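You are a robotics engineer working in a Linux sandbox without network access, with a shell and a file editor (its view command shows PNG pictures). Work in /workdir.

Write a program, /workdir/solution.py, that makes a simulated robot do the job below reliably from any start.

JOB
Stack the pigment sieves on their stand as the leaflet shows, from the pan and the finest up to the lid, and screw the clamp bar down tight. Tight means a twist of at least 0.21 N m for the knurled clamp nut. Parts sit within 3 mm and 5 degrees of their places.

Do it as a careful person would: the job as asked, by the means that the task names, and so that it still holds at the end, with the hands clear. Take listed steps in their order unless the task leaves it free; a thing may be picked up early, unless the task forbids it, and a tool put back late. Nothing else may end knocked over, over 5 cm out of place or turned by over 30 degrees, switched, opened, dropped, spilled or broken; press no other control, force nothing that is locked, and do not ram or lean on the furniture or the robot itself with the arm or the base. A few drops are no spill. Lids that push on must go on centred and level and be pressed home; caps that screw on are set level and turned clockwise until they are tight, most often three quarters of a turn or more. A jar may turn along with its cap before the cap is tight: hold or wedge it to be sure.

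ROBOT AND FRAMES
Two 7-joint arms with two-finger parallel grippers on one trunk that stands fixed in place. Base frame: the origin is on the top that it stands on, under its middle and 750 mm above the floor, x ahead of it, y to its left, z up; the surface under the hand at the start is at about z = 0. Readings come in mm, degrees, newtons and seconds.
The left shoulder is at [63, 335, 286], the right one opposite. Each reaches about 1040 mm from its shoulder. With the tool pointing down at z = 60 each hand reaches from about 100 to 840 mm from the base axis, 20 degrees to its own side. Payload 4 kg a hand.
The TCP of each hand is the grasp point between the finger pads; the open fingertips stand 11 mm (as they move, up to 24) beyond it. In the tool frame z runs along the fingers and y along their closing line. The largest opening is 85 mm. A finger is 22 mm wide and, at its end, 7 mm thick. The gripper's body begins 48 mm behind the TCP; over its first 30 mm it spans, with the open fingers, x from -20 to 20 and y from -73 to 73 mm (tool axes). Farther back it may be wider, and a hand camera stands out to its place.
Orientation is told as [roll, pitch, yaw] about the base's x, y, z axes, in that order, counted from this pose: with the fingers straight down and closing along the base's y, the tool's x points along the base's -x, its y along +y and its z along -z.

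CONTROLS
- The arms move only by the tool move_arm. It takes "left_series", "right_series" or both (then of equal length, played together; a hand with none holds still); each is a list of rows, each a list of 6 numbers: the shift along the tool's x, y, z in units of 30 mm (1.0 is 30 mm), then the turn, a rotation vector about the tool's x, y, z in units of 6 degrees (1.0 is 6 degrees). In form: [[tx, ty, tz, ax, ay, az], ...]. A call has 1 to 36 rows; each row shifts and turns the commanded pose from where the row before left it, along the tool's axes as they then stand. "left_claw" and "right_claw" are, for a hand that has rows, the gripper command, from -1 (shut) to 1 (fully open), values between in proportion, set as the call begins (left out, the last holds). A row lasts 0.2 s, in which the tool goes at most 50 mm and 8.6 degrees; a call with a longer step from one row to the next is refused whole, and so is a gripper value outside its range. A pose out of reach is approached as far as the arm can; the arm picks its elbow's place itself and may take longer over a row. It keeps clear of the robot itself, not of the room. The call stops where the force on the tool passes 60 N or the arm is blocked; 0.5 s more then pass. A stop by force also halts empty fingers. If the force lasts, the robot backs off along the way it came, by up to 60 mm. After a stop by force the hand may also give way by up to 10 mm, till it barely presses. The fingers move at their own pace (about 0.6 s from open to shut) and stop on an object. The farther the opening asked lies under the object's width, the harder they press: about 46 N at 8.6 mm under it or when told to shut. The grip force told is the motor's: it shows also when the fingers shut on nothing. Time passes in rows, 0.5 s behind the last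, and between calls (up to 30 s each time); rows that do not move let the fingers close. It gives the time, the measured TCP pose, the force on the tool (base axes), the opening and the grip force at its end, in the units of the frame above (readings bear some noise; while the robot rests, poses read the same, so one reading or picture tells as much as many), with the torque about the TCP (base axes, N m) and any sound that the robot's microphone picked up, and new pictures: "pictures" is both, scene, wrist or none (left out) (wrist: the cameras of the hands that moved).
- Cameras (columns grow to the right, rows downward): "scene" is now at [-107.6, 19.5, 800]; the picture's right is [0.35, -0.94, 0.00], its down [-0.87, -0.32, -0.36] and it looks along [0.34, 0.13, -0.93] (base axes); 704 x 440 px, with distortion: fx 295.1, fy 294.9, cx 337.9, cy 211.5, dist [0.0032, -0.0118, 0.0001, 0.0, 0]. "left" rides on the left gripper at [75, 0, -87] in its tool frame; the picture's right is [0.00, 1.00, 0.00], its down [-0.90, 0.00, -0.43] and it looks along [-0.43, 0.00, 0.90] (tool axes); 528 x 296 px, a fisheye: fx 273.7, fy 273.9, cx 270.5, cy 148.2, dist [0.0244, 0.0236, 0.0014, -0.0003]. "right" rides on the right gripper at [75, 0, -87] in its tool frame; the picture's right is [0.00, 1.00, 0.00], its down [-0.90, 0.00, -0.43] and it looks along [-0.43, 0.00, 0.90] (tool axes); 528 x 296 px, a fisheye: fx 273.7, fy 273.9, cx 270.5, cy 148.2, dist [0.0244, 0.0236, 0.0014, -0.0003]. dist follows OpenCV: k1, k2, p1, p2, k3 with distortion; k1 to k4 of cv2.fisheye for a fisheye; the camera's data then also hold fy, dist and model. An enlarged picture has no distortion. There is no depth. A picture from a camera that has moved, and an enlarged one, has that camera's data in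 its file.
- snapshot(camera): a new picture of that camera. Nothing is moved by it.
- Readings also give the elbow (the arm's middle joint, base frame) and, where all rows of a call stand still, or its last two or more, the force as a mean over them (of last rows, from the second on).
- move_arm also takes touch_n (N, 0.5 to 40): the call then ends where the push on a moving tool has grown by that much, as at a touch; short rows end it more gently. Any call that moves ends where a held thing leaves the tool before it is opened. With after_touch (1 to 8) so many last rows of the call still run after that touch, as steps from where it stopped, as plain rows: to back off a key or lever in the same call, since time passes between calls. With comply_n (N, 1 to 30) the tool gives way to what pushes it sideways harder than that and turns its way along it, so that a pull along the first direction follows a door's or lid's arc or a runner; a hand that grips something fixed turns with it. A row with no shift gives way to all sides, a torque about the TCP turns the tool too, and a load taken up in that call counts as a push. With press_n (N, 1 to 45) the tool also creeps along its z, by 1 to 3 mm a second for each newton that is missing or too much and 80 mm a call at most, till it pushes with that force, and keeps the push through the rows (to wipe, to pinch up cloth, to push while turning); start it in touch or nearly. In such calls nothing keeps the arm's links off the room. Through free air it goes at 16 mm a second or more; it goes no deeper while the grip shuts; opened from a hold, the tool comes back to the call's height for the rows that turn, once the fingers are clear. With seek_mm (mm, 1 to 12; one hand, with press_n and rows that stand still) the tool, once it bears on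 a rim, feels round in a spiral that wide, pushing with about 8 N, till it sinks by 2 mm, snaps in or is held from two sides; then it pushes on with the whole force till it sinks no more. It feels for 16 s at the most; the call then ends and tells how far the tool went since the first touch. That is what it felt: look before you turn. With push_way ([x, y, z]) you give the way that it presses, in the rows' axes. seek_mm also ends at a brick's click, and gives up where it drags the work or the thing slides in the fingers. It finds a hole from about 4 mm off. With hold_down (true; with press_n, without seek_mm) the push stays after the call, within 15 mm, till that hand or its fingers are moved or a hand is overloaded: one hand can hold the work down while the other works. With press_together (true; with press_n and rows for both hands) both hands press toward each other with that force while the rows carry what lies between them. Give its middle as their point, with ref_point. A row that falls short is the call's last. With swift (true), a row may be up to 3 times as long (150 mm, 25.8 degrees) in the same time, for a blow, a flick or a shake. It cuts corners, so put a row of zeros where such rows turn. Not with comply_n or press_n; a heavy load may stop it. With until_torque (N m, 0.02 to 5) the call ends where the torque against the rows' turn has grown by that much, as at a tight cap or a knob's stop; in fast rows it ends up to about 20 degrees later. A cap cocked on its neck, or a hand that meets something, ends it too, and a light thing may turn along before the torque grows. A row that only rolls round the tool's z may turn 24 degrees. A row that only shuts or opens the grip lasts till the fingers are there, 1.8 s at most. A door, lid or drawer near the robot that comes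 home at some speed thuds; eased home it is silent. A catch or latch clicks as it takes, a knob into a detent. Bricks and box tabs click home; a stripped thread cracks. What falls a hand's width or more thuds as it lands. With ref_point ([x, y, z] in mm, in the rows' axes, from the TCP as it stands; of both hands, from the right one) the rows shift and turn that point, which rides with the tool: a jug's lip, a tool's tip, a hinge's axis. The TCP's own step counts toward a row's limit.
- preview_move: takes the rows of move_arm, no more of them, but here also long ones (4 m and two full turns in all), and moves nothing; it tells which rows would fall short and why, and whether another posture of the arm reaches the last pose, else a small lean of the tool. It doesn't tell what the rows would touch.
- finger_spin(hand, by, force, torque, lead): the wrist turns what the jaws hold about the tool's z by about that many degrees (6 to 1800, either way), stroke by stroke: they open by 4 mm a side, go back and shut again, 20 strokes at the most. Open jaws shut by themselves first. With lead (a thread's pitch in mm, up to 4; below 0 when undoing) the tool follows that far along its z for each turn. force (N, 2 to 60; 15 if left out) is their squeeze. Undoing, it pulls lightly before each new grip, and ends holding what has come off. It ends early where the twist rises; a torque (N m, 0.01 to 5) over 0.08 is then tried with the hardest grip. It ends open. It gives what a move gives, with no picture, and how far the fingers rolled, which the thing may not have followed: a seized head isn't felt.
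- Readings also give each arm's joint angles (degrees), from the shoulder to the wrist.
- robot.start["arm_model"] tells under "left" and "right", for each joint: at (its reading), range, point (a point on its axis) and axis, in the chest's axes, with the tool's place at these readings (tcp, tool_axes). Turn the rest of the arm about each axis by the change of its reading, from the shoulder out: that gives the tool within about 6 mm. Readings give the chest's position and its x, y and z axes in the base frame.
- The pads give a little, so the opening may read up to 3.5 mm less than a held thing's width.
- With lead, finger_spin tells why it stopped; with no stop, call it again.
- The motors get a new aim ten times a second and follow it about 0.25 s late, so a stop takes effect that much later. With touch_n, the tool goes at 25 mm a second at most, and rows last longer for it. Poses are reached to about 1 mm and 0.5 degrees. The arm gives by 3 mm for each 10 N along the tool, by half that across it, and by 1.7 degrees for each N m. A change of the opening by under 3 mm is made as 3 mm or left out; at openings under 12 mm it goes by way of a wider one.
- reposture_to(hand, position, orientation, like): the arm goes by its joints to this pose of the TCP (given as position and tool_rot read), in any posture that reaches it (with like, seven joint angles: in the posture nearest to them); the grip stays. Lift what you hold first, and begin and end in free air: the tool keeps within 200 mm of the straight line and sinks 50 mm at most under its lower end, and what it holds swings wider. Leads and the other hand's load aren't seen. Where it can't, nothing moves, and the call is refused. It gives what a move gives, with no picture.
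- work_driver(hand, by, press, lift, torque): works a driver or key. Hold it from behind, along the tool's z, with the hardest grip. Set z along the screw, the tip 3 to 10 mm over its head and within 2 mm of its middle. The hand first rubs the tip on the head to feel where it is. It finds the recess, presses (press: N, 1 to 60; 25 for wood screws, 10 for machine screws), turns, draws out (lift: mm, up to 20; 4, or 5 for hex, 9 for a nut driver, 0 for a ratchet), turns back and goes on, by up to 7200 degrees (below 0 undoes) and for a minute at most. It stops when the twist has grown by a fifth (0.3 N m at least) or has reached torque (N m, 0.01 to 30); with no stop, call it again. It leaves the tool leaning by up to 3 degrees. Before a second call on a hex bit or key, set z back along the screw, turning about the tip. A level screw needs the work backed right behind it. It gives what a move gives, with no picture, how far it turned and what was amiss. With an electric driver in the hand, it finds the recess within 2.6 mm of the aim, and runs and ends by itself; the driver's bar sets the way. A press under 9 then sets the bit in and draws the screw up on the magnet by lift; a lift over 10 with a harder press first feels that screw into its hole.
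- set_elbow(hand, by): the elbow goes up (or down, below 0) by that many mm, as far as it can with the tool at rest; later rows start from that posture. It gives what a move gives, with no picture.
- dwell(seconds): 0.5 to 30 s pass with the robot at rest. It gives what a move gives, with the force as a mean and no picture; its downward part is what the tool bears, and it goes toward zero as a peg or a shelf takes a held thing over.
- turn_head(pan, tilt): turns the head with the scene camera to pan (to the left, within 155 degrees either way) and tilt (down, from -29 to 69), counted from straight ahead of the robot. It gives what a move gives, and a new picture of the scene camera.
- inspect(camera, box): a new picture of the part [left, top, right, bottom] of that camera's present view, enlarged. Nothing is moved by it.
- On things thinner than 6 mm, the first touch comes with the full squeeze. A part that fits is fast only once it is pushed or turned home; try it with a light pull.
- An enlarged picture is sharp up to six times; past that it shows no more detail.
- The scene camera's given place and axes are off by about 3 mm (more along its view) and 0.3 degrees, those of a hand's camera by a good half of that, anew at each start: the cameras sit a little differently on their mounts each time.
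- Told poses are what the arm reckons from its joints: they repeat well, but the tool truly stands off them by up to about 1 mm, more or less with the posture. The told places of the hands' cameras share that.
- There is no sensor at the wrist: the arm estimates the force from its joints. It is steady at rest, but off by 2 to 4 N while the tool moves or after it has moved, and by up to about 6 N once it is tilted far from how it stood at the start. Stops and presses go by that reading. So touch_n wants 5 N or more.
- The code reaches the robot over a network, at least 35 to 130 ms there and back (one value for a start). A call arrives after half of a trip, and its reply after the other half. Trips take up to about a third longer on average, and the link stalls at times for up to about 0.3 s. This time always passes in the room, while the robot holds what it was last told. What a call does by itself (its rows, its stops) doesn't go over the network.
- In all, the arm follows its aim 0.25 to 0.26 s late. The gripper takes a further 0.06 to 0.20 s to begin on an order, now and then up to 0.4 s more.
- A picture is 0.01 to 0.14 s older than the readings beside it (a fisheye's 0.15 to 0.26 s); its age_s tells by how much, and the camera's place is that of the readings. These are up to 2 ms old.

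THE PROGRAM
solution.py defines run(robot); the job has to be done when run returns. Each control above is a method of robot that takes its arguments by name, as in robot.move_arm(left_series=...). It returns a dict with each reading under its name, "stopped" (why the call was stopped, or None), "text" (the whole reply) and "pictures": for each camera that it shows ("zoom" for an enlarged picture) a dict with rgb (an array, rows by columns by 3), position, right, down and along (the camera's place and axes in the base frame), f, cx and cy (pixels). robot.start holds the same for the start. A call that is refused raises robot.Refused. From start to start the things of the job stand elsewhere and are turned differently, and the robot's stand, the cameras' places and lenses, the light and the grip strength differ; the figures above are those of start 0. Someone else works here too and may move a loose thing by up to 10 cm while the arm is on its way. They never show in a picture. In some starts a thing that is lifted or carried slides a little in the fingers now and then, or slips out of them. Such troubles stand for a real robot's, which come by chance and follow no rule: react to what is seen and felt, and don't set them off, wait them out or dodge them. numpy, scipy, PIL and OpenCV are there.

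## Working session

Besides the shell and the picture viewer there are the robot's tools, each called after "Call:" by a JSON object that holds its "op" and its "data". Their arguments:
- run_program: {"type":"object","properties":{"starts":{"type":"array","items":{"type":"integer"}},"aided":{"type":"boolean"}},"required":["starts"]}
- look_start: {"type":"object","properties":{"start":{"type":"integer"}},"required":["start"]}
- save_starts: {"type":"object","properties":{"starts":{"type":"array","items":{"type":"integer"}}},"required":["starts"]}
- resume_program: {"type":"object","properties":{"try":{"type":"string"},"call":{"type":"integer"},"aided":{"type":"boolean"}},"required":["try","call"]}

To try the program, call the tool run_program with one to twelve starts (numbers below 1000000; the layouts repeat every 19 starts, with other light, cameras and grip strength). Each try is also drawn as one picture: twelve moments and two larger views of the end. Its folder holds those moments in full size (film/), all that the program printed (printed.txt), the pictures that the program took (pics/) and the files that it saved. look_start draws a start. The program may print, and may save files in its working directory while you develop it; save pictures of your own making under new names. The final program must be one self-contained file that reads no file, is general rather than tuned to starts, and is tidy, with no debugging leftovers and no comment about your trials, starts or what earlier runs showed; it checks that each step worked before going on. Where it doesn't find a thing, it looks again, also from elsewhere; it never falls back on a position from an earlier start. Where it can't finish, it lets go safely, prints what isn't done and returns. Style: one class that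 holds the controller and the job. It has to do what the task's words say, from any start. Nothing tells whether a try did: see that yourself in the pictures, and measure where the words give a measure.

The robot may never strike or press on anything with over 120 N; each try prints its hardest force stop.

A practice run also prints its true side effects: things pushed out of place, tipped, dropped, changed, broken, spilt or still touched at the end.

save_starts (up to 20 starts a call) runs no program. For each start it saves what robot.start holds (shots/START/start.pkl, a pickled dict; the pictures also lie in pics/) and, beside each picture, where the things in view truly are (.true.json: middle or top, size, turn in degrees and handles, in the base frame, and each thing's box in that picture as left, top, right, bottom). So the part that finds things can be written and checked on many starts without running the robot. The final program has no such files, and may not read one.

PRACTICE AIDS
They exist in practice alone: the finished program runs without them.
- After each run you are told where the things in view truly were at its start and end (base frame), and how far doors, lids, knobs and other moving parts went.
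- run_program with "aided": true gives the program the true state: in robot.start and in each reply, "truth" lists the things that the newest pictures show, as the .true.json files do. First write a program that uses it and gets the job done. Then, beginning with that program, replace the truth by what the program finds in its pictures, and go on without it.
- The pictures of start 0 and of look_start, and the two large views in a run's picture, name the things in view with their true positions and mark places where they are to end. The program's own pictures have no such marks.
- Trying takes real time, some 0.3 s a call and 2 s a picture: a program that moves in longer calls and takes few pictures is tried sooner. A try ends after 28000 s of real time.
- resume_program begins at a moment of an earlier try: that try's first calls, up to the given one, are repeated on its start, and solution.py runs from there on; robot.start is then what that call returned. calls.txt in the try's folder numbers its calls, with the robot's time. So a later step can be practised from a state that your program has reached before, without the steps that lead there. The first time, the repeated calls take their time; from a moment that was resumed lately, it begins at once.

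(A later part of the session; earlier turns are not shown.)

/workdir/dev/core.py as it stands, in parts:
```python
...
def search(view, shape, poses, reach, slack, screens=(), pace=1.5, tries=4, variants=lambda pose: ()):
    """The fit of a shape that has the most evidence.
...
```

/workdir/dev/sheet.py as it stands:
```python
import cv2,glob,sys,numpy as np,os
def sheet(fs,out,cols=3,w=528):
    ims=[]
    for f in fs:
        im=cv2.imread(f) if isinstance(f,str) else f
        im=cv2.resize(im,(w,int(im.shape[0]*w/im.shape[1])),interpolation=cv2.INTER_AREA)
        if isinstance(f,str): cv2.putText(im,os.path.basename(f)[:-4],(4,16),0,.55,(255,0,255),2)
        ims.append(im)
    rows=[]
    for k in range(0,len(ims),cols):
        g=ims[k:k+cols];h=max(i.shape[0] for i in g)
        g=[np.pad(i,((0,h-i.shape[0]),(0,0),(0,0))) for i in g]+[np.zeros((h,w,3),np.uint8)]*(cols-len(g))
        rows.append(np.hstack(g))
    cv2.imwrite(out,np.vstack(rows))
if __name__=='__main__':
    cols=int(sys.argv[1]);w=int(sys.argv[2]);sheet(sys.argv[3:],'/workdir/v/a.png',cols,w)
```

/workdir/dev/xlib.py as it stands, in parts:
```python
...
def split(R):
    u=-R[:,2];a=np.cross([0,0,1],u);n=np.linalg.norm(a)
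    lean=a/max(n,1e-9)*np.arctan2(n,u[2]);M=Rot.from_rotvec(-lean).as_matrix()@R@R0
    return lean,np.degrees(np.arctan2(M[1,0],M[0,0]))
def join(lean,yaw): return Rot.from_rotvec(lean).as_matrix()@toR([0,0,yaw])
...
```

Call:
{"op": "run_program", "data": {"starts": [47,19,55,120,122,127,132,135,136]}}

```text
start 47: the program ran to its end; ended at 841 s after 377 calls; force stops 0; side effects: none; picture: runs/022_start47/film.png
truly, at the start (base frame, mm): steel pan middle [398.0, 106.0, 27.0], turned 6.0 degrees; blue test sieve middle [610.0, -305.0, 25.0], turned -103.0 degrees; green test sieve middle [666.0, 304.0, 21.0], turned 147.0 degrees; yellow test sieve middle [444.0, -129.0, 25.0], turned 11.0 degrees; orange test sieve middle [663.0, 97.0, 22.0], turned 152.0 degrees; red test sieve middle [519.0, -295.0, 25.0], turned -111.0 degrees; sieve lid middle [618.0, -202.0, 22.0], turned -121.0 degrees; clamp bar middle [648.0, -41.0, 17.0], turned 116.0 degrees; knurled clamp nut middle [630.0, 178.0, 18.0], turned -106.0 degrees; knurled clamp nut middle [340.0, 271.0, 14.0], turned -85.0 degrees; sieve stand middle [520.0, 0.0, 110.0], turned 90.0 degrees; pigment sieves work board middle [505.0, 0.0, 5.0], turned 90.0 degrees; pigment sieves leaflet middle [195.0, 40.0, 133.0], turned 90.0 degrees
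truly, at the end (base frame, mm): steel pan middle [520.0, 0.0, 41.0], turned 7.0 degrees; blue test sieve middle [519.0, 0.0, 65.0], turned -62.0 degrees; green test sieve middle [519.0, 0.0, 86.0], turned 106.0 degrees; yellow test sieve middle [519.0, 0.0, 108.0], turned 33.0 degrees; orange test sieve middle [520.0, 0.0, 130.0], turned 115.0 degrees; red test sieve middle [520.0, 0.0, 152.0], turned -73.0 degrees; sieve lid middle [520.0, -1.0, 171.0], turned -96.0 degrees; clamp bar middle [520.0, 0.0, 190.0], turned 90.0 degrees; knurled clamp nut middle [520.0, -60.0, 203.0], turned -148.0 degrees; knurled clamp nut middle [520.0, 60.0, 203.0], turned -117.0 degrees
The sieves are stacked and both clamp nuts are tight.

start 19: the program ran to its end; ended at 920 s after 427 calls; force stops 0; side effects: none; picture: runs/022_start19/film.png
truly, at the start (base frame, mm): steel pan middle [440.0, -171.0, 27.0], turned -32.0 degrees; blue test sieve middle [299.0, 348.0, 25.0], turned 178.0 degrees; green test sieve middle [478.0, -305.0, 25.0], turned 174.0 degrees; yellow test sieve middle [333.0, 192.0, 25.0], turned 13.0 degrees; orange test sieve middle [259.0, -199.0, 25.0], turned -46.0 degrees; red test sieve middle [446.0, 295.0, 25.0], turned 177.0 degrees; sieve lid middle [234.0, 247.0, 22.0], turned -26.0 degrees; clamp bar middle [187.0, 92.0, 15.0], turned 140.0 degrees; knurled clamp nut middle [186.0, -254.0, 12.0], turned 93.0 degrees; knurled clamp nut middle [249.0, -306.0, 18.0], turned 135.0 degrees; pigment sieves leaflet middle [657.0, 17.0, 133.0], turned -103.0 degrees; sieve stand middle [330.0, 50.0, 110.0], turned -90.0 degrees; pigment sieves work board middle [345.0, 50.0, 5.0], turned -90.0 degrees
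truly, at the end (base frame, mm): steel pan middle [331.0, 50.0, 41.0], turned -32.0 degrees; blue test sieve middle [331.0, 49.0, 65.0], turned 123.0 degrees; green test sieve middle [331.0, 49.0, 86.0], turned -139.0 degrees; yellow test sieve middle [331.0, 50.0, 108.0], turned -3.0 degrees; orange test sieve middle [331.0, 50.0, 130.0], turned -14.0 degrees; red test sieve middle [332.0, 50.0, 152.0], turned 130.0 degrees; sieve lid middle [332.0, 50.0, 171.0], turned -43.0 degrees; clamp bar middle [331.0, 50.0, 190.0], turned 90.0 degrees; knurled clamp nut middle [330.0, 110.0, 203.0], turned 143.0 degrees; knurled clamp nut middle [330.0, -10.0, 203.0], turned 171.0 degrees; wet room sliding door middle [560.0, -773.0, 311.0], slid to 1060.0 (shut 0.0, open 1060.0)
truly, parts that move: wet room sliding door slides from 0 (shut) to 1060 (open) mm: 1060 at the start, 1060 to 1060 on the way, 1060 at the end
The sieves are stacked and both clamp nuts are tight.

start 55: the program ran to its end; ended at 1062 s after 642 calls; force stops 0; side effects: none; picture: runs/022_start55/film.png
truly, at the start (base frame, mm): steel pan middle [465.0, 110.0, 27.0], turned -107.0 degrees; blue test sieve middle [693.0, -259.0, 14.0], turned 93.0 degrees; green test sieve middle [562.0, 89.0, 25.0], turned -177.0 degrees; yellow test sieve middle [397.0, -236.0, 25.0], turned -9.0 degrees; orange test sieve middle [490.0, 294.0, 25.0], turned 103.0 degrees; red test sieve middle [472.0, -417.0, 23.0], turned -124.0 degrees; sieve lid middle [620.0, -231.0, 22.0], turned 84.0 degrees; clamp bar middle [620.0, -50.0, 17.0], turned 90.0 degrees; knurled clamp nut middle [423.0, 320.0, 10.0], turned -71.0 degrees; knurled clamp nut middle [627.0, 76.0, 18.0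], turned 99.0 degrees; pigment sieves leaflet middle [203.0, 11.0, 133.0], turned 95.0 degrees; sieve stand middle [520.0, -50.0, 110.0], turned 90.0 degrees; pigment sieves work board middle [505.0, -50.0, 5.0], turned 90.0 degrees
truly, at the end (base frame, mm): steel pan middle [509.0, 31.0, 41.0], turned -107.0 degrees; blue test sieve middle [509.0, 31.0, 65.0], turned 134.0 degrees; green test sieve middle [508.0, 30.0, 86.0], turned -161.0 degrees; yellow test sieve middle [508.0, 29.0, 108.0], turned 19.0 degrees; orange test sieve middle [508.0, 29.0, 130.0], turned 5.0 degrees; red test sieve middle [508.0, 28.0, 152.0], turned -6.0 degrees; sieve lid middle [508.0, 28.0, 171.0], turned 85.0 degrees; clamp bar middle [509.0, 31.0, 190.0], turned 93.0 degrees; knurled clamp nut middle [506.0, 92.0, 210.0], turned 145.0 degrees; knurled clamp nut middle [512.0, -28.0, 203.0], turned 63.0 degrees; wet room sliding door middle [290.0, 773.0, 311.0], slid to 1060.0 (shut 0.0, open 1060.0)
truly, parts that move: wet room sliding door slides from 0 (shut) to 1060 (open) mm: 1060 at the start, 1060 to 1060 on the way, 1060 at the end
Stopped: the second clamp nut was not found.
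Not done: second clamp nut.

start 120: the program ran to its end; ended at 824 s after 357 calls; force stops 0; side effects: none; picture: runs/022_start120/film.png
truly, at the start (base frame, mm): steel pan middle [400.0, 67.0, 27.0], turned 129.0 degrees; blue test sieve middle [612.0, -257.0, 25.0], turned -119.0 degrees; green test sieve middle [634.0, 285.0, 25.0], turned -21.0 degrees; yellow test sieve middle [392.0, -116.0, 25.0], turned 67.0 degrees; orange test sieve middle [644.0, 14.0, 25.0], turned -61.0 degrees; red test sieve middle [426.0, -233.0, 25.0], turned -180.0 degrees; sieve lid middle [411.0, -333.0, 22.0], turned 58.0 degrees; clamp bar middle [670.0, 151.0, 13.0], turned -70.0 degrees; knurled clamp nut middle [526.0, 183.0, 18.0], turned -14.0 degrees; knurled clamp nut middle [440.0, 253.0, 18.0], turned 37.0 degrees; sieve stand middle [520.0, 0.0, 110.0], turned 90.0 degrees; pigment sieves work board middle [505.0, 0.0, 5.0], turned 90.0 degrees; pigment sieves leaflet middle [203.0, -15.0, 133.0], turned 87.0 degrees
truly, at the end (base frame, mm): steel pan middle [520.0, 0.0, 41.0], turned 145.0 degrees; blue test sieve middle [520.0, -1.0, 65.0], turned -93.0 degrees; green test sieve middle [520.0, -1.0, 86.0], turned -59.0 degrees; yellow test sieve middle [520.0, -1.0, 108.0], turned 81.0 degrees; orange test sieve middle [520.0, -1.0, 130.0], turned -66.0 degrees; red test sieve middle [521.0, -1.0, 152.0], turned -158.0 degrees; sieve lid middle [522.0, -1.0, 171.0], turned 86.0 degrees; clamp bar middle [521.0, 0.0, 190.0], turned -90.0 degrees; knurled clamp nut middle [520.0, 60.0, 203.0], turned -44.0 degrees; knurled clamp nut middle [520.0, -60.0, 203.0], turned -7.0 degrees
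The sieves are stacked and both clamp nuts are tight.

start 122: the program ran to its end; ended at 834 s after 349 calls; force stops 0; side effects: none; picture: runs/022_start122/film.png
truly, at the start (base frame, mm): steel pan middle [442.0, -43.0, 27.0], turned 32.0 degrees; blue test sieve middle [185.0, 443.0, 21.0], turned 73.0 degrees; green test sieve middle [228.0, -167.0, 25.0], turned 48.0 degrees; yellow test sieve middle [440.0, 259.0, 25.0], turned -14.0 degrees; orange test sieve middle [467.0, -218.0, 22.0], turned -3.0 degrees; red test sieve middle [348.0, 436.0, 25.0], turned 39.0 degrees; sieve lid middle [197.0, 236.0, 22.0], turned 85.0 degrees; clamp bar middle [189.0, 55.0, 15.0], turned 67.0 degrees; knurled clamp nut middle [398.0, -124.0, 18.0], turned -23.0 degrees; knurled clamp nut middle [338.0, -190.0, 18.0], turned -166.0 degrees; sieve stand middle [330.0, 150.0, 110.0], turned -90.0 degrees; pigment sieves leaflet middle [656.0, 167.0, 133.0], turned -89.0 degrees; pigment sieves work board middle [345.0, 150.0, 5.0], turned -90.0 degrees
truly, at the end (base frame, mm): steel pan middle [330.0, 150.0, 41.0], turned 30.0 degrees; blue test sieve middle [330.0, 149.0, 65.0], turned 1.0 degrees; green test sieve middle [330.0, 150.0, 86.0], turned 81.0 degrees; yellow test sieve middle [330.0, 150.0, 108.0], turned -41.0 degrees; orange test sieve middle [330.0, 149.0, 130.0], turned 135.0 degrees; red test sieve middle [331.0, 149.0, 152.0], turned -10.0 degrees; sieve lid middle [331.0, 149.0, 171.0], turned 119.0 degrees; clamp bar middle [330.0, 149.0, 190.0], turned 90.0 degrees; knurled clamp nut middle [330.0, 90.0, 203.0], turned -8.0 degrees; knurled clamp nut middle [330.0, 210.0, 203.0], turned -128.0 degrees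; wet room sliding door middle [560.0, -673.0, 311.0], slid to 1060.0 (shut 0.0, open 1060.0); pigment sieves leaflet middle [656.0, 167.0, 133.0], turned -89.0 degrees
truly, parts that move: wet room sliding door slides from 0 (shut) to 1060 (open) mm: 1060 at the start, 1060 to 1060 on the way, 1060 at the end
The sieves are stacked and both clamp nuts are tight.

start 127: the program ran to its end; ended at 1437 s after 722 calls; force stops 0; side effects: none; picture: runs/022_start127/film.png
truly, at the start (base frame, mm): steel pan middle [414.0, -86.0, 27.0], turned 8.0 degrees; blue test sieve middle [224.0, 437.0, 25.0], turned -151.0 degrees; green test sieve middle [180.0, -237.0, 25.0], turned 105.0 degrees; yellow test sieve middle [323.0, 242.0, 25.0], turned 115.0 degrees; orange test sieve middle [214.0, -146.0, 25.0], turned 134.0 degrees; red test sieve middle [358.0, 452.0, 25.0], turned 150.0 degrees; sieve lid middle [196.0, 242.0, 22.0], turned 42.0 degrees; clamp bar middle [139.0, 106.0, 15.0], turned 124.0 degrees; knurled clamp nut middle [312.0, -225.0, 18.0], turned -112.0 degrees; knurled clamp nut middle [263.0, -39.0, 18.0], turned 2.0 degrees; sieve stand middle [280.0, 100.0, 110.0], turned -90.0 degrees; pigment sieves leaflet middle [578.0, 150.0, 133.0], turned -89.0 degrees; pigment sieves work board middle [295.0, 100.0, 5.0], turned -90.0 degrees
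truly, at the end (base frame, mm): steel pan middle [278.0, 59.0, 41.0], turned 12.0 degrees; blue test sieve middle [278.0, 60.0, 65.0], turned 125.0 degrees; green test sieve middle [278.0, 60.0, 86.0], turned 109.0 degrees; yellow test sieve middle [278.0, 61.0, 108.0], turned 73.0 degrees; orange test sieve middle [278.0, 61.0, 130.0], turned 162.0 degrees; red test sieve middle [278.0, 61.0, 152.0], turned 76.0 degrees; sieve lid middle [278.0, 61.0, 171.0], turned -36.0 degrees; clamp bar middle [314.0, -100.0, 17.0], turned 127.0 degrees; knurled clamp nut middle [354.0, 280.0, 18.0], turned -50.0 degrees; knurled clamp nut middle [258.0, -76.0, 18.0], turned -6.0 degrees; wet room sliding door middle [510.0, -723.0, 311.0], slid to 1060.0 (shut 0.0, open 1060.0); pigment sieves leaflet middle [578.0, 150.0, 133.0], turned -89.0 degrees
truly, parts that move: wet room sliding door slides from 0 (shut) to 1060 (open) mm: 1060 at the start, 1060 to 1060 on the way, 1060 at the end
Stopped: the lid would not go into its place.
Not done: lid, clamp bar, first clamp nut, second clamp nut.

start 132: the program ran to its end; ended at 903 s after 378 calls; force stops 0; side effects: none; picture: runs/022_start132/film.png
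truly, at the start (base frame, mm): steel pan middle [451.0, 29.0, 27.0], turned -80.0 degrees; blue test sieve middle [244.0, 416.0, 23.0], turned 95.0 degrees; green test sieve middle [510.0, -248.0, 20.0], turned 166.0 degrees; yellow test sieve middle [329.0, -101.0, 25.0], turned -131.0 degrees; orange test sieve middle [186.0, -169.0, 22.0], turned -53.0 degrees; red test sieve middle [434.0, 311.0, 25.0], turned 85.0 degrees; sieve lid middle [230.0, 253.0, 22.0], turned 93.0 degrees; clamp bar middle [184.0, 102.0, 15.0], turned -119.0 degrees; knurled clamp nut middle [208.0, -60.0, 18.0], turned -155.0 degrees; knurled clamp nut middle [343.0, -261.0, 18.0], turned -1.0 degrees; pigment sieves leaflet middle [656.0, 89.0, 133.0], turned -99.0 degrees; sieve stand middle [330.0, 50.0, 110.0], turned -90.0 degrees; pigment sieves work board middle [345.0, 50.0, 5.0], turned -90.0 degrees
truly, at the end (base frame, mm): steel pan middle [330.0, 50.0, 41.0], turned -62.0 degrees; blue test sieve middle [330.0, 50.0, 65.0], turned -41.0 degrees; green test sieve middle [330.0, 50.0, 86.0], turned -140.0 degrees; yellow test sieve middle [331.0, 50.0, 108.0], turned -110.0 degrees; orange test sieve middle [331.0, 49.0, 130.0], turned -26.0 degrees; red test sieve middle [331.0, 50.0, 152.0], turned 39.0 degrees; sieve lid middle [331.0, 50.0, 171.0], turned 79.0 degrees; clamp bar middle [331.0, 51.0, 190.0], turned -90.0 degrees; knurled clamp nut middle [330.0, -10.0, 203.0], turned 172.0 degrees; knurled clamp nut middle [330.0, 110.0, 203.0], turned 26.0 degrees; wet room sliding door middle [559.0, -773.0, 311.0], slid to 1060.0 (shut 0.0, open 1060.0)
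truly, parts that move: wet room sliding door slides from 0 (shut) to 1060 (open) mm: 1060 at the start, 1060 to 1060 on the way, 1060 at the end
The sieves are stacked and both clamp nuts are tight.

start 135: the program ran to its end; ended at 892 s after 361 calls; force stops 0; side effects: none; picture: runs/022_start135/film.png
truly, at the start (base frame, mm): steel pan middle [387.0, 191.0, 27.0], turned 138.0 degrees; blue test sieve middle [599.0, -251.0, 25.0], turned 1.0 degrees; green test sieve middle [413.0, 343.0, 25.0], turned 39.0 degrees; yellow test sieve middle [397.0, 74.0, 25.0], turned -55.0 degrees; orange test sieve middle [663.0, -91.0, 22.0], turned 91.0 degrees; red test sieve middle [594.0, -180.0, 25.0], turned -82.0 degrees; sieve lid middle [509.0, -367.0, 20.0], turned -169.0 degrees; clamp bar middle [602.0, 1.0, 17.0], turned -89.0 degrees; knurled clamp nut middle [494.0, 353.0, 18.0], turned -162.0 degrees; knurled clamp nut middle [596.0, 274.0, 18.0], turned -126.0 degrees; sieve stand middle [520.0, 0.0, 110.0], turned 90.0 degrees; pigment sieves work board middle [505.0, 0.0, 5.0], turned 90.0 degrees; pigment sieves leaflet middle [198.0, -54.0, 133.0], turned 88.0 degrees
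truly, at the end (base frame, mm): steel pan middle [520.0, 0.0, 41.0], turned 134.0 degrees; blue test sieve middle [520.0, 0.0, 65.0], turned -15.0 degrees; green test sieve middle [520.0, -1.0, 86.0], turned -1.0 degrees; yellow test sieve middle [521.0, 0.0, 108.0], turned -64.0 degrees; orange test sieve middle [521.0, 0.0, 130.0], turned 139.0 degrees; red test sieve middle [521.0, 0.0, 152.0], turned -59.0 degrees; sieve lid middle [521.0, 0.0, 171.0], turned -45.0 degrees; clamp bar middle [521.0, 0.0, 190.0], turned -90.0 degrees; knurled clamp nut middle [520.0, -60.0, 203.0], turned 153.0 degrees; knurled clamp nut middle [520.0, 60.0, 203.0], turned -156.0 degrees
The sieves are stacked and both clamp nuts are tight.

start 136: the program ran to its end; ended at 925 s after 413 calls; force stops 0; side effects: none; picture: runs/022_start136/film.png
truly, at the start (base frame, mm): steel pan middle [361.0, 8.0, 27.0], turned -97.0 degrees; blue test sieve middle [231.0, 469.0, 25.0], turned 72.0 degrees; green test sieve middle [321.0, -121.0, 25.0], turned 30.0 degrees; yellow test sieve middle [444.0, 248.0, 25.0], turned 10.0 degrees; orange test sieve middle [210.0, -31.0, 25.0], turned -149.0 degrees; red test sieve middle [364.0, 499.0, 25.0], turned -81.0 degrees; sieve lid middle [182.0, 307.0, 18.0], turned 70.0 degrees; clamp bar middle [185.0, 116.0, 15.0], turned -10.0 degrees; knurled clamp nut middle [419.0, -225.0, 7.0], turned -63.0 degrees; knurled clamp nut middle [184.0, -100.0, 10.0], turned -12.0 degrees; sieve stand middle [330.0, 150.0, 110.0], turned -90.0 degrees; pigment sieves work board middle [345.0, 150.0, 5.0], turned -90.0 degrees; pigment sieves leaflet middle [638.0, 167.0, 133.0], turned -95.0 degrees
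truly, at the end (base frame, mm): steel pan middle [330.0, 150.0, 41.0], turned -81.0 degrees; blue test sieve middle [330.0, 149.0, 65.0], turned -18.0 degrees; green test sieve middle [330.0, 149.0, 86.0], turned 40.0 degrees; yellow test sieve middle [330.0, 149.0, 108.0], turned -17.0 degrees; orange test sieve middle [330.0, 149.0, 130.0], turned -152.0 degrees; red test sieve middle [330.0, 149.0, 152.0], turned -145.0 degrees; sieve lid middle [331.0, 149.0, 171.0], turned 50.0 degrees; clamp bar middle [331.0, 150.0, 190.0], turned -90.0 degrees; knurled clamp nut middle [330.0, 210.0, 203.0], turned -108.0 degrees; knurled clamp nut middle [330.0, 90.0, 203.0], turned 22.0 degrees; wet room sliding door middle [560.0, -673.0, 311.0], slid to 1060.0 (shut 0.0, open 1060.0); pigment sieves leaflet middle [638.0, 167.0, 133.0], turned -95.0 degrees
truly, parts that move: wet room sliding door slides from 0 (shut) to 1060 (open) mm: 1060 at the start, 1060 to 1060 on the way, 1060 at the end
The sieves are stacked and both clamp nuts are tight.
```

```bash
cd /workdir && python3 dev/brief.py runs/022* | cut -c1-900
```

```text
022_start120 | pan: p f0 I f7 | blue: p f-1 I f5 | green: p f-1 I f7 | yellow: p f0 I f5 | orange: p f-1 I f7 | red: p f0 I f6 | lid: p f0 I f6 | bar: p p p f-0 I noway noway I DOWN f6 p f-0 I f33 f6 | first: p f-1 I f6 s890 s900 s373T STOP(stopped in row 3 (left hand): the torque grew by the amo) STOP(stopped in row 3 (left hand): the torque grew by the amo) STOP(stopped in row 3 (left hand): the torque grew by the amo) | second: p f1 I f7 s910 s900 s373T STOP(stopped in row 3 (left hand): the torque grew by the amo) STOP(stopped in row 6 (left hand): the torque grew by the amo) STOP(stopped in row 3 (left hand): the torque grew by the amo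) || 824.3 real 1469 s cpu 67 s | The sieves are stacked and both clamp nuts are tight.
022_start122 | pan: p f1 I f6 | blue: HUNT p f-0 DOWN f6 p f0 I f6 | green: p f-1 I f6 | yellow: p f-1 I f6 | orange: p f1 I f6 | red: p f0 I f6 | lid: p f1 DOWN f5 p f1 I f6 | bar: p f-1 I f6 | first: p f0 I f6 s920 s720 s502T STOP(stopped in row 3 (right hand): the torque grew by the am) STOP(stopped in row 6 (right hand): the torque grew by the am) STOP(stopped in row 4 (right hand): the torque grew by the am) | second: p f0 I f5 s890 s900 s373T STOP(stopped in row 11 (right hand): the torque grew by the a) STOP(stopped in row 3 (right hand): the torque grew by the am) STOP(stopped in row 3 (right hand): the torque grew by the am) || 833.9 real 1537 s cpu 65 s | The sieves are stacked and both clamp nuts are tight.
022_start127 DEV reposture | pan: p f0 I f6 | blue: HUNT p f0 DOWN f7 p f1 I f6 | green: p f1 DOWN f7 p f-0 I f6 | yellow: p f-0 I f6 | orange: p f0 I f6 | red: p f0 STOP(stopped in row 5 (left hand): the held thing left the to) short DROP@315.4 HUNT p f-1 I f7 | lid: p f0 DOWN f6 p f0 I f6 | bar: p f-1 DOWN f5 p f0 I f6 UNSEATED p | first: p f-0 STOP(stopped in row 4 (right hand): the held thing left the t) short DROP@474.7 HUNT p f-1 I f11 f10 short UNSEATED p f-1 DOWN f6 p f-0 I f-1 f-1 f-1 f-1 | bar: DOWN f5 p f-0 I f29 f32 f32 f32 | lid: DOWN STOP(stopped in row 6 (left hand): the held thing left the to) short noway DROP@704.8 p HUNT p HUNT p noway noway noway p noway p noway noway noway noway noway noway p noway noway noway noway noway p noway HUNT p p HUNT p p noway p p p noway noway noway noway p noway noway noway noway p noway noway p noway noway noway p HUNT p p HUNT p HUNT p n
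022_start132 | pan: p f-1 I f7 | blue: p f0 I f7 | green: p f0 I f7 | yellow: p f1 I f8 | orange: p f0 DOWN f6 p f0 I f7 | red: p DEV reposture f0 I f8 | lid: p f-1 DOWN f8 p f0 I f7 | bar: p f-0 DOWN f10 p f0 I f7 | first: p f-0 I f7 s880 s900 s382T STOP(stopped in row 3 (right hand): the torque grew by the am) STOP(stopped in row 4 (right hand): the torque grew by the am) STOP(stopped in row 5 (right hand): the torque grew by the am) | second: p f-0 I f7 s920 s720 s501T STOP(stopped in row 3 (right hand): the torque grew by the am) STOP(stopped in row 12 (right hand): the torque grew by the a) s1T STOP(stopped in row 5 (right hand): the torque grew by the am) STOP(stopped in row 3 (right hand): the torque grew by the am) STOP(stopped in row 3 (right hand): the torque grew by the am) || 903.3 real 1639 s cpu 70 s | The sieves are stacked and both clamp nuts are tight.
022_start135 | pan: p f-1 I f7 | blue: p f0 STOP(stopped in row 5 (right hand): the held thing left the t) short DROP@134.3 HUNT p f-0 I f6 | green: p f-0 I f7 | yellow: p f0 I f6 | orange: p f0 DOWN f8 p f0 I f6 | red: p f-1 I f6 | lid: p f0 I f6 | bar: p f-0 DOWN f6 p f0 I f7 | first: p f-0 I f6 s900 s900 s361T STOP(stopped in row 4 (left hand): the torque grew by the amo) STOP(stopped in row 3 (left hand): the torque grew by the amo) STOP(stopped in row 3 (left hand): the torque grew by the amo) | second: p f0 I f6 s910 s900 s361T STOP(stopped in row 3 (left hand): the torque grew by the amo) STOP(stopped in row 3 (left hand): the torque grew by the amo) STOP(stopped in row 5 (left hand): the torque grew by the amo) || 892.3 real 1567 s cpu 84 s | The sieves are stacked and both clamp nuts are tight.
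022_start136 | pan: p f1 I f6 | blue: HUNT p f-1 DOWN f8 p f0 I f6 | green: p f-0 I f7 | yellow: p f0 I f6 | orange: p f0 I f6 | red: p f-0 I f7 | lid: p f0 DOWN f5 p f0 I f7 | bar: p f-0 DOWN f6 p f0 I STOP(stopped in row 6 (left hand): the held thing left the to) short noway DROP@381.7 HUNT p f-1 I f5 UNSEATED p | first: p f0 DOWN f6 p f-1 I f7 s940 s720 s502T STOP(stopped in row 3 (right hand): the torque grew by the am) STOP(stopped in row 4 (right hand): the torque grew by the am) STOP(stopped in row 3 (right hand): the torque grew by the am) | second: p p f0 I f6 s890 s900 s394T STOP(stopped in row 3 (right hand): the torque grew by the am) STOP(stopped in row 3 (right hand): the torque grew by the am) STOP(stopped in row 4 (right hand): the torque grew by the am) || 924.7 real 1610 s cpu 109 s | The sieves are stacked and both clamp nuts are tight.
022_start19 DEV reposture | pan: p f-0 I f6 | blue: p f-0 DOWN f7 p f-1 I f6 | green: p f1 I f6 | yellow: p f0 I f6 | orange: p f0 DOWN f9 p f-0 I f7 | red: p f0 I f6 | lid: p f1 DOWN f7 p f0 I f6 | bar: p f-1 I f6 | first: p f-0 DOWN f6 p f0 I f6 s880 s900 s373T STOP(stopped in row 4 (right hand): the torque grew by the am) STOP(stopped in row 3 (right hand): the torque grew by the am) STOP(stopped in row 3 (right hand): the torque grew by the am) | second: p p f-0 DOWN f4 p p p f-0 DOWN f5 p f-0 I f13 f13 STOP(stopped in row 3 (right hand): it sank and bears again, ) s930 s900 s322T STOP(stopped in row 3 (right hand): the torque grew by the am) STOP(stopped in row 3 (right hand): the torque grew by the am) STOP(stopped in row 3 (right hand): the torque grew by the am) || 919.7 real 1595 s cpu 75 s | The sieves are stacked and both clamp nuts are tight.
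022_start47 DEV reposture | pan: p f-0 I f7 | blue: p f0 I f6 | green: p f-0 DOWN f8 p f-1 I f7 | yellow: p p p f0 I f7 | orange: p f0 DOWN f8 p f-1 I f7 | red: p f-0 I f7 | lid: p f-1 I f6 | bar: p f-0 I f6 | first: p f-1 I f6 s890 s900 s372T STOP(stopped in row 4 (left hand): the torque grew by the amo) STOP(stopped in row 3 (left hand): the torque grew by the amo) STOP(stopped in row 3 (left hand): the torque grew by the amo) | second: p f-0 DOWN f4 p f-0 I f7 s910 s900 s321T STOP(stopped in row 6 (left hand): the torque grew by the amo) STOP(stopped in row 3 (left hand): the torque grew by the amo) STOP(stopped in row 3 (left hand): the torque grew by the amo) || 840.6 real 1441 s cpu 66 s | The sieves are stacked and both clamp nuts are tight.
022_start55 | pan: p f1 I f7 | blue: p f0 I f6 | green: p f-0 I f7 | yellow: p f0 I f6 | orange: p f0 STOP(stopped in row 5 (left hand): the held thing left the to) short DROP@212.2 HUNT p f1 I f6 | red: p f0 I f6 | lid: p f-0 I f6 | bar: p p p p f-1 I f6 | first: p f-1 I f6 s890 s900 s373T STOP(stopped in row 5 (left hand): the torque grew by the amo) STOP(stopped in row 3 (left hand): the torque grew by the amo) STOP(stopped in row 3 (left hand): the torque grew by the amo) | second: p f-1 I f13 f10 short UNSEATED p f-0 STOP(stopped in row 4 (left hand): the held thing left the to) short DROP@658.1 HUNT p f-0 STOP(stopped in row 4 (right hand): the held thing left the t) short DROP@680.6 HUNT p f-0 STOP(stopped in row 5 (right hand): the held thing left the t) short DROP@702.4 HUNT p f0 STOP(stopped in row 5 (right hand): the held thing left the t) short DROP@724.0 HUNT p f0 STOP(stopp
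```

```bash
cd /workdir && n=$(grep -n "> place second" runs/022_start55/trace.txt | head -1 | cut -d: -f1); sed -n "$((n-6)),$((n+50))p" runs/022_start55/trace.txt | cut -c1-170; echo ------; n=$(grep -n "> place clamp bar" runs/022_start127/trace.txt | head -1 | cut -d: -f1); sed -n "$((n+18)),$((n+72))p" runs/022_start127/trace.txt | cut -c1-170
```

```text
 530.5  > screw_down first clamp nut
 532.9   finger_spin the twist at the wrist rose to the torque asked for ['fingers rolled: 373.0', 'strokes: 5', 'stopped: the twist at the wrist rose to the torque asked
 585.2   send stopped: stopped in row 5 (left hand): the torque grew by the amount asked; the commanded pose is now the measured one F [-0.2, 1.0, 0.4] (0.0s)
 586.4   send stopped: stopped in row 3 (left hand): the torque grew by the amount asked; the commanded pose is now the measured one F [-0.4, 0.7, 0.3] (0.0s)
 587.5   send stopped: stopped in row 3 (left hand): the torque grew by the amount asked; the commanded pose is now the measured one F [-1.0, 0.8, -1.0] (0.0s)
 589.7   fit#61 screw_down 0.62 [ 519.9 -110.8  203. ] tilt 0.2
 589.7  > place second clamp nut
 589.7  > pick second clamp nut
 597.9   travel l [419.7 361.1 125.6] lean 21 tw 67 gap 44.4 J [-6, 28, 21, 114, -36, 55, -37] (0.4s)
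 597.9   fit#62 sight 0.70 [423.7 321.1  10.4] tilt 22.1
 600.8   fit#63 sight 0.69 [423.2 320.3   9.6] tilt 23.2
 605.7   feel left [ 1.  -0.9 -0.7] l [424.2 327.9  29.8] lean 23 tw 72 gap 44.4 J [-8, 41, 15, 119, -50, 42, -26] (0.0s)
 608.9    fit#64 check_hold 0.68 [424.8 319.8  70.5] tilt 22.9
 608.9   check_hold held [ 0.3  0.2 21.5] pitch 0.3 meas True (0.2s)
 608.9  > insert second clamp nut
 615.4   travel l [520.4   9.3 251.5] lean 0 tw 1 gap 27.1 J [32, 37, -4, 64, 3, 79, -2] (0.3s)
 615.4    fit#65 check_hold 0.68 [520.8   9.9 230.1] tilt 0.9
 615.4   check_hold held [ 0.1 -0.7 21.4] pitch 1.0 meas True (0.1s)
 615.4    fit#65 measure_seat 0.48 [520.6 -51.4   0.2] tilt 0.2
 615.4   measure_seat [ 0.7 -1.2] (0.2s)
 620.9    send stopped: stopped in row 8 (left hand): the force on the tool changed by as much as was asked; the commanded pose now lies on the row's line, as far along a
 620.9   feel left [ 0.5 -0.  12.7] l [520.7   8.3 238.1] lean 1 tw 1 gap 27.1 J [33, 38, -4, 64, 3, 78, -3] (0.0s)
 622.1    fit#66 check_hold 0.67 [521.4   8.9 228.8] tilt 0.2
 622.1   check_hold held [ 0.1 -0.7 21. ] pitch 1.3 meas True (0.1s)
 622.1    fit#66 measure_seat 0.43 [520.8 -51.6   0.6] tilt 0.1
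 622.1   measure_seat [ 0.7 -1.6] (0.2s)
 625.5    send stopped: stopped in row 7 (left hand): the force on the tool changed by as much as was asked; the commanded pose now lies on the row's line, as far along a
 625.5   feel left [ 1.3  0.3 10.4] l [520.4   8.5 235.4] lean 1 tw 1 gap 27.1 J [33, 39, -4, 64, 3, 78, -3] (0.0s)
 625.5    move_arm None ['the left tool went since the first touch: [3.4, 5.0, -0.1]']
 645.9   move short of [522.4  12.9 261.5] l [528.2  16.1 256.9] lean 1 tw 1 gap 38.4 J [31, 38, -5, 61, 3, 82, -2] (0.0s)
 645.9    fit#67 check_seat 0.69 [520.9  13.9 209.9] tilt 0.4
 645.9     fit#67 measure_seat 0.09 [521.1 -49.5  -0.2] tilt 0.0
 645.9    measure_seat [0. 0.] (0.3s)
 645.9   check_seat False [ 3.7 -0.4 -0.1] tilt 0.4 (0.6s)
 645.9  > pick second clamp nut
 648.0   travel l [519.4  13.7 332.8] lean 0 tw 2 gap 43.9 J [32, 35, -5, 53, 3, 92, -3] (0.0s)
 648.0   fit#68 sight 0.68 [520.9  14.  209.5] tilt 0.4
 650.2   fit#69 sight 0.71 [520.9  13.6 210.4] tilt 0.2
 654.4   feel left [-0.3  0.1 -0.1] l [521.2  13.6 232.6] lean 0 tw 2 gap 43.9 J [32, 37, -5, 67, 3, 75, -3] (0.0s)
 657.0    send stopped: stopped in row 4 (left hand): the held thing left the tool; the commanded pose is now the measured one F [-0.4, 0.8, 0.5] (0.0s)
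 657.0   move short of [520.9  13.2 292.4] l [521.2  14.1 294.1] lean 0 tw 1 gap 0.0 J [32, 36, -5, 59, 3, 85, -3] (0.0s)
 658.1   check_hold DROPPED (0.0s)
 658.1  > hunt second clamp nut
 661.2    travel l [510.  430.6 389.2] lean 0 tw -12 gap 44.4 J [-7, 20, 9, 67, -3, 93, 15] (0.0s)
 662.3   identify second [521, -46, 199, 3] (3.6s)
 662.3  > pick second clamp nut
 669.6   travel r [519.8 -53.7 320.5] lean 4 tw 52 gap 43.9 J [29, 30, -1, 64, -2, 84, 52] (0.0s)
 669.6   fit#70 sight 0.58 [523.3 -47.8 202.8] tilt 1.3
 672.4   fit#71 sight 0.63 [523.6 -47.2 203. ] tilt 0.3
 676.6   feel left [-0.1  0.5 -0.5] r [523.  -47.2 224.8] lean 0 tw 55 gap 43.9 J [30, 35, -2, 72, 1, 72, 54] (0.0s)
 679.4    send stopped: stopped in row 4 (right hand): the held thing left the tool; the commanded pose is now the measured one F [1.4, 0.2, 1.7] (0.0s)
 679.4   move short of [523.  -47.4 284.9] r [523.3 -47.  286.4] lean 1 tw 55 gap 0.0 J [30, 33, -3, 65, 1, 81, 54] (0.0s)
 680.6   check_hold DROPPED (0.0s)
 680.6  > hunt second clamp nut
 683.9    travel r [ 509.9 -430.1  389.8] lean 0 tw 12 gap 44.4 J [0, 21, 20, 67, -7, 94, 19] (0.0s)
 685.0   identify second [528, -36, 199, 2] (3.1s)
 685.0  > pick second clamp nut
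------
 436.6   feel left [-0.2 -0.6  0.4] l [353.8 280.   39.4] lean 0 tw -30 gap 40.5 J [16, 30, 9, 134, -17, 17, 48] (0.0s)
 439.4    fit#63 check_hold 0.88 [353.4 280.6  75.1] tilt 1.0
 439.4   check_hold held [-0.9  0.2 23.8] pitch -1.3 meas True (0.1s)
 439.4  > insert clamp bar
 445.2   travel l [280.5 100.  254.1] lean 1 tw -43 gap 24.0 J [45, 5, 0, 112, -1, 62, 45] (0.3s)
 445.2    fit#64 check_hold 0.68 [279.6  99.1 229.5] tilt 3.5
 445.2   check_hold held [ 0.5  0.9 24.6] pitch 2.6 meas True (0.1s)
 445.2    fit#64 measure_seat 0.53 [280.   99.4  -0.9] tilt 0.0
 445.2   measure_seat [ 0.3 -0.6] (0.2s)
 452.8    send stopped: stopped in row 18 (left hand): the force on the tool changed by as much as was asked; the commanded pose now lies on the row's line, as far along 
 452.8   feel left [0.4 0.3 6.4] l [281.   98.9 215.1] lean 2 tw -41 gap 24.0 J [50, 10, 2, 115, 2, 58, 42] (0.0s)
 455.0    fit#65 check_seat 0.75 [280.9  99.6 189.9] tilt 4.6
 455.0     fit#65 measure_seat 0.60 [279.9  98.7   0.6] tilt 0.1
 455.0    measure_seat [ 0.2 -1.1] (0.2s)
 455.0   check_seat False [-0.4 -1.3 -0.1] tilt 4.6 (0.4s)
 455.0  > pick clamp bar
 457.0   travel l [271.4 100.7 311.6] lean 4 tw -39 gap 40.5 J [51, -1, 0, 107, 4, 71, 39] (0.0s)
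 457.0   fit#66 sight 0.75 [280.5  99.7 189.2] tilt 1.5
 457.0  > place first clamp nut
 457.0  > pick first clamp nut
 461.4    travel l [510.4 429.6 389.7] lean 0 tw -12 gap 40.5 J [8, 22, 34, 67, -12, 95, 23] (0.0s)
 464.3   travel r [ 309.  -224.1  140.6] lean 0 tw 6 gap 44.4 J [7, 12, -19, 131, 6, 38, 0] (0.0s)
 464.3   fit#67 sight 0.64 [ 311.8 -225.1   17.9] tilt 1.6
 466.7   fit#68 sight 0.66 [ 311.3 -225.    17.9] tilt 1.1
 471.0   feel left [-0.1 -0.2 -0.3] r [ 311.5 -225.1   40. ] lean 0 tw 6 gap 44.4 J [17, 29, -8, 138, 17, 14, -10] (0.0s)
 473.5    send stopped: stopped in row 4 (right hand): the held thing left the tool; the commanded pose is now the measured one F [1.0, 1.3, 0.4] (0.0s)
 473.5   move short of [ 311.8 -225.1  100.2] r [ 311.8 -225.6   96.2] lean 0 tw 6 gap 0.0 J [10, 19, -15, 134, 11, 28, -5] (0.0s)
 474.7   check_hold DROPPED (0.0s)
 474.7  > hunt first clamp nut
 477.7    travel r [ 509.7 -430.1  390.7] lean 0 tw 12 gap 44.0 J [-15, 20, -3, 66, 1, 94, 12] (0.0s)
 478.8   identify first  [313, -227, 18, 3] (2.0s)
 478.8  > pick first clamp nut
 484.2   travel r [ 313.7 -231.5  140.3] lean 2 tw -2 gap 44.0 J [4, 11, -16, 132, 2, 36, -3] (0.0s)
 484.2   fit#69 sight 0.66 [ 310.2 -227.7   17.3] tilt 1.1
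 486.9   fit#70 sight 0.66 [ 310.1 -227.9   17.8] tilt 1.5
 491.3   feel left [ 0.6  0.  -0.8] r [ 309.6 -228.    39.5] lean 0 tw -6 gap 44.0 J [18, 29, -5, 139, 13, 13, -18] (0.0s)
 494.6    fit#71 check_hold 0.70 [ 309.6 -228.2   77.7] tilt 0.1
 494.6   check_hold held [-0.3 -0.3 21.9] pitch -0.4 meas True (0.2s)
 494.6  > insert first clamp nut
 499.4   travel r [279.5  39.4 252.2] lean 0 tw 3 gap 27.2 J [36, 22, -33, 93, 13, 68, -9] (0.4s)
 499.4    fit#72 check_hold 0.68 [279.1  38.9 229.9] tilt 0.2
 499.4   check_hold held [-0.8 -0.2 22.3] pitch -0.2 meas True (0.1s)
 499.4    fit#72 measure_seat 0.61 [279.8 100.6   0.3] tilt 0.2
 499.4   measure_seat [0.9 0.4] (0.2s)
 502.8    send stopped: stopped in row 6 (right hand): the force on the tool changed by as much as was asked; the commanded pose now lies on the row's line, as far along 
 502.8   feel left [-0.   0.1 11.4] r [281.   41.  237.7] lean 0 tw 3 gap 27.2 J [36, 24, -32, 94, 13, 66, -9] (0.0s)
 504.0    fit#73 check_hold 0.69 [280.4  40.7 230.7] tilt 0.3
 504.0   check_hold held [-0.6 -0.5 22.5] pitch -0.5 meas True (0.1s)
 504.0    fit#73 measure_seat 0.63 [279.6 101.1   0.4] tilt 0.2
 504.0   measure_seat [0.7 0.9] (0.2s)
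 507.4    send stopped: stopped in row 7 (right hand): the force on the tool changed by as much as was asked; the commanded pose now lies on the row's line, as far along 
 507.4   feel left [ 0.9  0.4 10.2] r [280.2  40.3 236.7] lean 1 tw 3 gap 27.2 J [36, 23, -32, 95, 13, 65, -9] (0.0s)
 507.4    move_arm None ['the right tool went since the first touch: [-0.3, -4.3, -0.6]']
 527.7   move short of [279.7  35.4 262.9] r [278.4  41.1 259.7] lean 1 tw 3 gap 38.4 J [37, 22, -32, 92, 13, 69, -9] (0.0s)
 527.7    fit#74 check_seat 0.70 [279.5  35.2 210.2] tilt 1.2
```

```bash
cd /workdir && python3 dev/sheet.py 3 520 runs/022_start55/fit/06[567].jpg runs/022_start127/fit/07[234].jpg; grep -A3 -h "> insert .* clamp nut" runs/0{16,17,18,19,20,22}*/trace.txt >/dev/null; python3 - <<'E'
import glob,re
for f in sorted(glob.glob('/workdir/runs/0[12]*/trace.txt')):
    L=open(f).read().split('\n');out=[]
    for i,l in enumerate(L):
        if re.search('> insert .* nut',l):
            s=[]
            for m in L[i+1:i+40]:
                if m[7:].strip().startswith('>'): break
                t=m[7:].strip()
                if t.startswith('measure_seat ['): s.append(re.search(r'\[.*?\]',t).group(0))
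                if t.startswith('feel left'): s.append('f'+re.findall(r'-?[\d.]+',t)[2])
                if t.startswith('check_seat'): s.append(t[11:45])
            out.append(' '.join(s))
    bad=[o for o in out if re.search(r'f(9|1\d)',o)]
    if out: print(f[14:-10],len(out),bad if bad else '')
E
```

```text
015_start31 2 ['f9.3 f4.1 True [ 0.5 -0.2 -0.2] tilt 1.1 (0.']
015_start38 2 
016_start39 2 
016_start41 2 
016_start42 2 
016_start44 2 ['[ 1.8 -0. ] f9.9 [ 2.2 -0.7] f10.1 [ 1.9 -0.4] True [ 0.3 -0.8 -0.2] tilt 0.3 (0.']
016_start45 2 
016_start46 2 
016_start47 1 
018_start53 2 
019_start47 1 
019_start55 1 
020_start19 1 
020_start40 2 
020_start47 1 ['[2.  0.2] f11.7 [2.2 0.3] f10.1 [1.7 0.2] True [ 0.5 -0.5 -0.3] tilt 0.2 (0.']
020_start56 2 
022_start120 2 
022_start122 2 
022_start127 2 ['[0.9 0.4] f11.4 [0.7 0.9] f10.2 [-0.3 -1.4] False [-4.8  0.2  0.2] tilt 1.2 (0']
022_start132 2 
022_start135 2 
022_start136 2 
022_start19 2 ['[1.  0.7] f12.8 [0.9 0.6] f13.1 [0.5 0.2] True [-0.5  0.5 -0.1] tilt 1.2 (0.']
022_start47 2 
022_start55 2 ['[ 0.7 -1.2] f12.7 [ 0.7 -1.6] f10.4 [0. 0.] False [ 3.7 -0.4 -0.1] tilt 0.4 (0']grep: runs/017*/trace.txt: No such file or directory
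```

View /workdir/v/a.png

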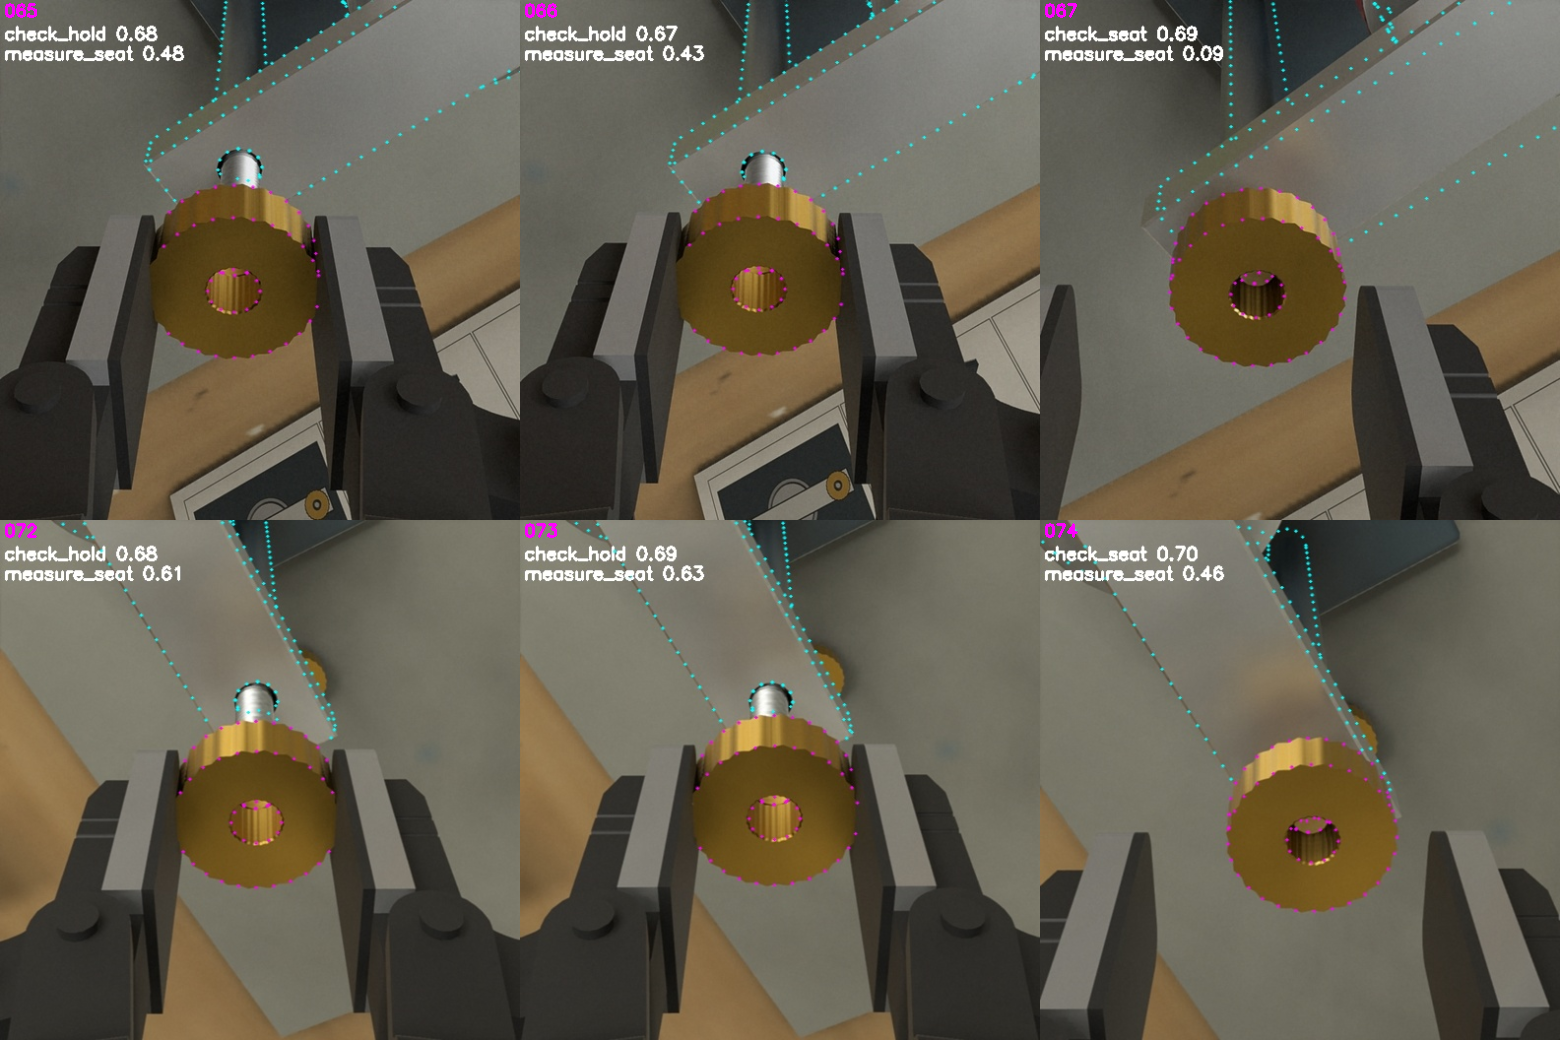

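```bash
cd /workdir && for s in 55:614:622 127:498:504; do IFS=: read a b c <<<$s; echo $a; awk -v b=$b -v c=$c '{for(i=1;i<=NF;i++) if($i ~ /^[0-9.]+$/ && i>1){t=$i;break}} t>=b && t<=c' runs/022_start$a/calls.txt | cut -c1-130 | head -12; done; head -3 runs/022_start55/calls.txt | cut -c1-200; grep -n "insert second" -A8 runs/022_start19/trace.txt | cut -c1-120 | tail -9
```

```text
55
312 615.4 s move_arm
313 615.5 s inspect
314 616.8 s move_arm
315 617.8 s move_arm
316 618.8 s move_arm
317 620.9 s move_arm
127
352 499.4 s move_arm
353 499.5 s inspect
354 500.9 s move_arm
355 502.8 s move_arm
356 504.0 s move_arm
1 1.0 s move_arm
2 5.2 s move_arm
3 8.3 s move_arm
326: 699.4  > insert second clamp nut
327- 705.2   travel r [330.1 109.  252.8] lean 0 tw 15 gap 28.1 J [42, 33, -29, 75, 16, 76, 3] (0.4s)
328- 705.2    fit#87 check_hold 0.68 [330.1 108.4 230.7] tilt 0.3
329- 705.2   check_hold held [-0.7  0.2 22.1] pitch -0.5 meas True (0.1s)
330- 705.2    fit#87 measure_seat 0.64 [330.2  49.2   1.6] tilt 0.5
331- 705.2   measure_seat [1.  0.7] (0.3s)
332- 708.9    send stopped: stopped in row 8 (right hand): the force on the tool changed by as much as was asked; the co
333- 708.9   feel left [-0.4 -0.2 12.8] r [331.7 110.6 238.9] lean 1 tw 15 gap 28.1 J [42, 34, -28, 77, 16, 72, 3] (0.0s
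334- 710.1    fit#88 check_hold 0.66 [331.5 109.6 229.2] tilt 1.0
```

```bash
cd /workdir && cat > solution.py <<'E'
import numpy as np
from scipy.spatial.transform import Rotation as R
def run(robot):
    s=[robot.start]
    h='left' if s[0]['left_finger_gap']<32 else 'right'
    def pos(): return np.array(s[0][h+'_position'])
    Rm=R.from_euler('xyz',s[0][h+'_tool_rot'],degrees=True).as_matrix()@R.from_rotvec([0,np.pi,0]).as_matrix()
    def go(d,n=1,rest=1,**o):
        rows=[[*(Rm.T@np.array(d)/n/30),0,0,0]]*n+[[0.]*6]*rest
        s[0]=robot.move_arm(**{h+'_series':[list(map(float,r)) for r in rows]},**o)
    p0=pos();print(h,p0)
    for F in (8,16):
      print('F',F)
      for dx,dy in [(0,0)]+[(a*r,b*r) for r in (0.7,1.4,2.1) for a,b in ((1,0),(0,1),(-1,0),(0,-1))]:
        g=p0+(dx,dy,0)
        go(g-pos(),2);a=pos()
        go((0,0,-9.5),5,0,touch_n=F);b=pos();f=s[0][h+'_wrist_force'];st=bool(s[0]['stopped'])
        go((0,0,p0[2]-b[2]),3)
        print((dx,dy),'from',(a-p0).round(1),'to',(b-p0).round(1),'STOP' if st else 'in',f,s[0][h+'_finger_gap'],s[0]['stopped'])
        if s[0][h+'_finger_gap']<20: return
E
```

```text
(no output)
```

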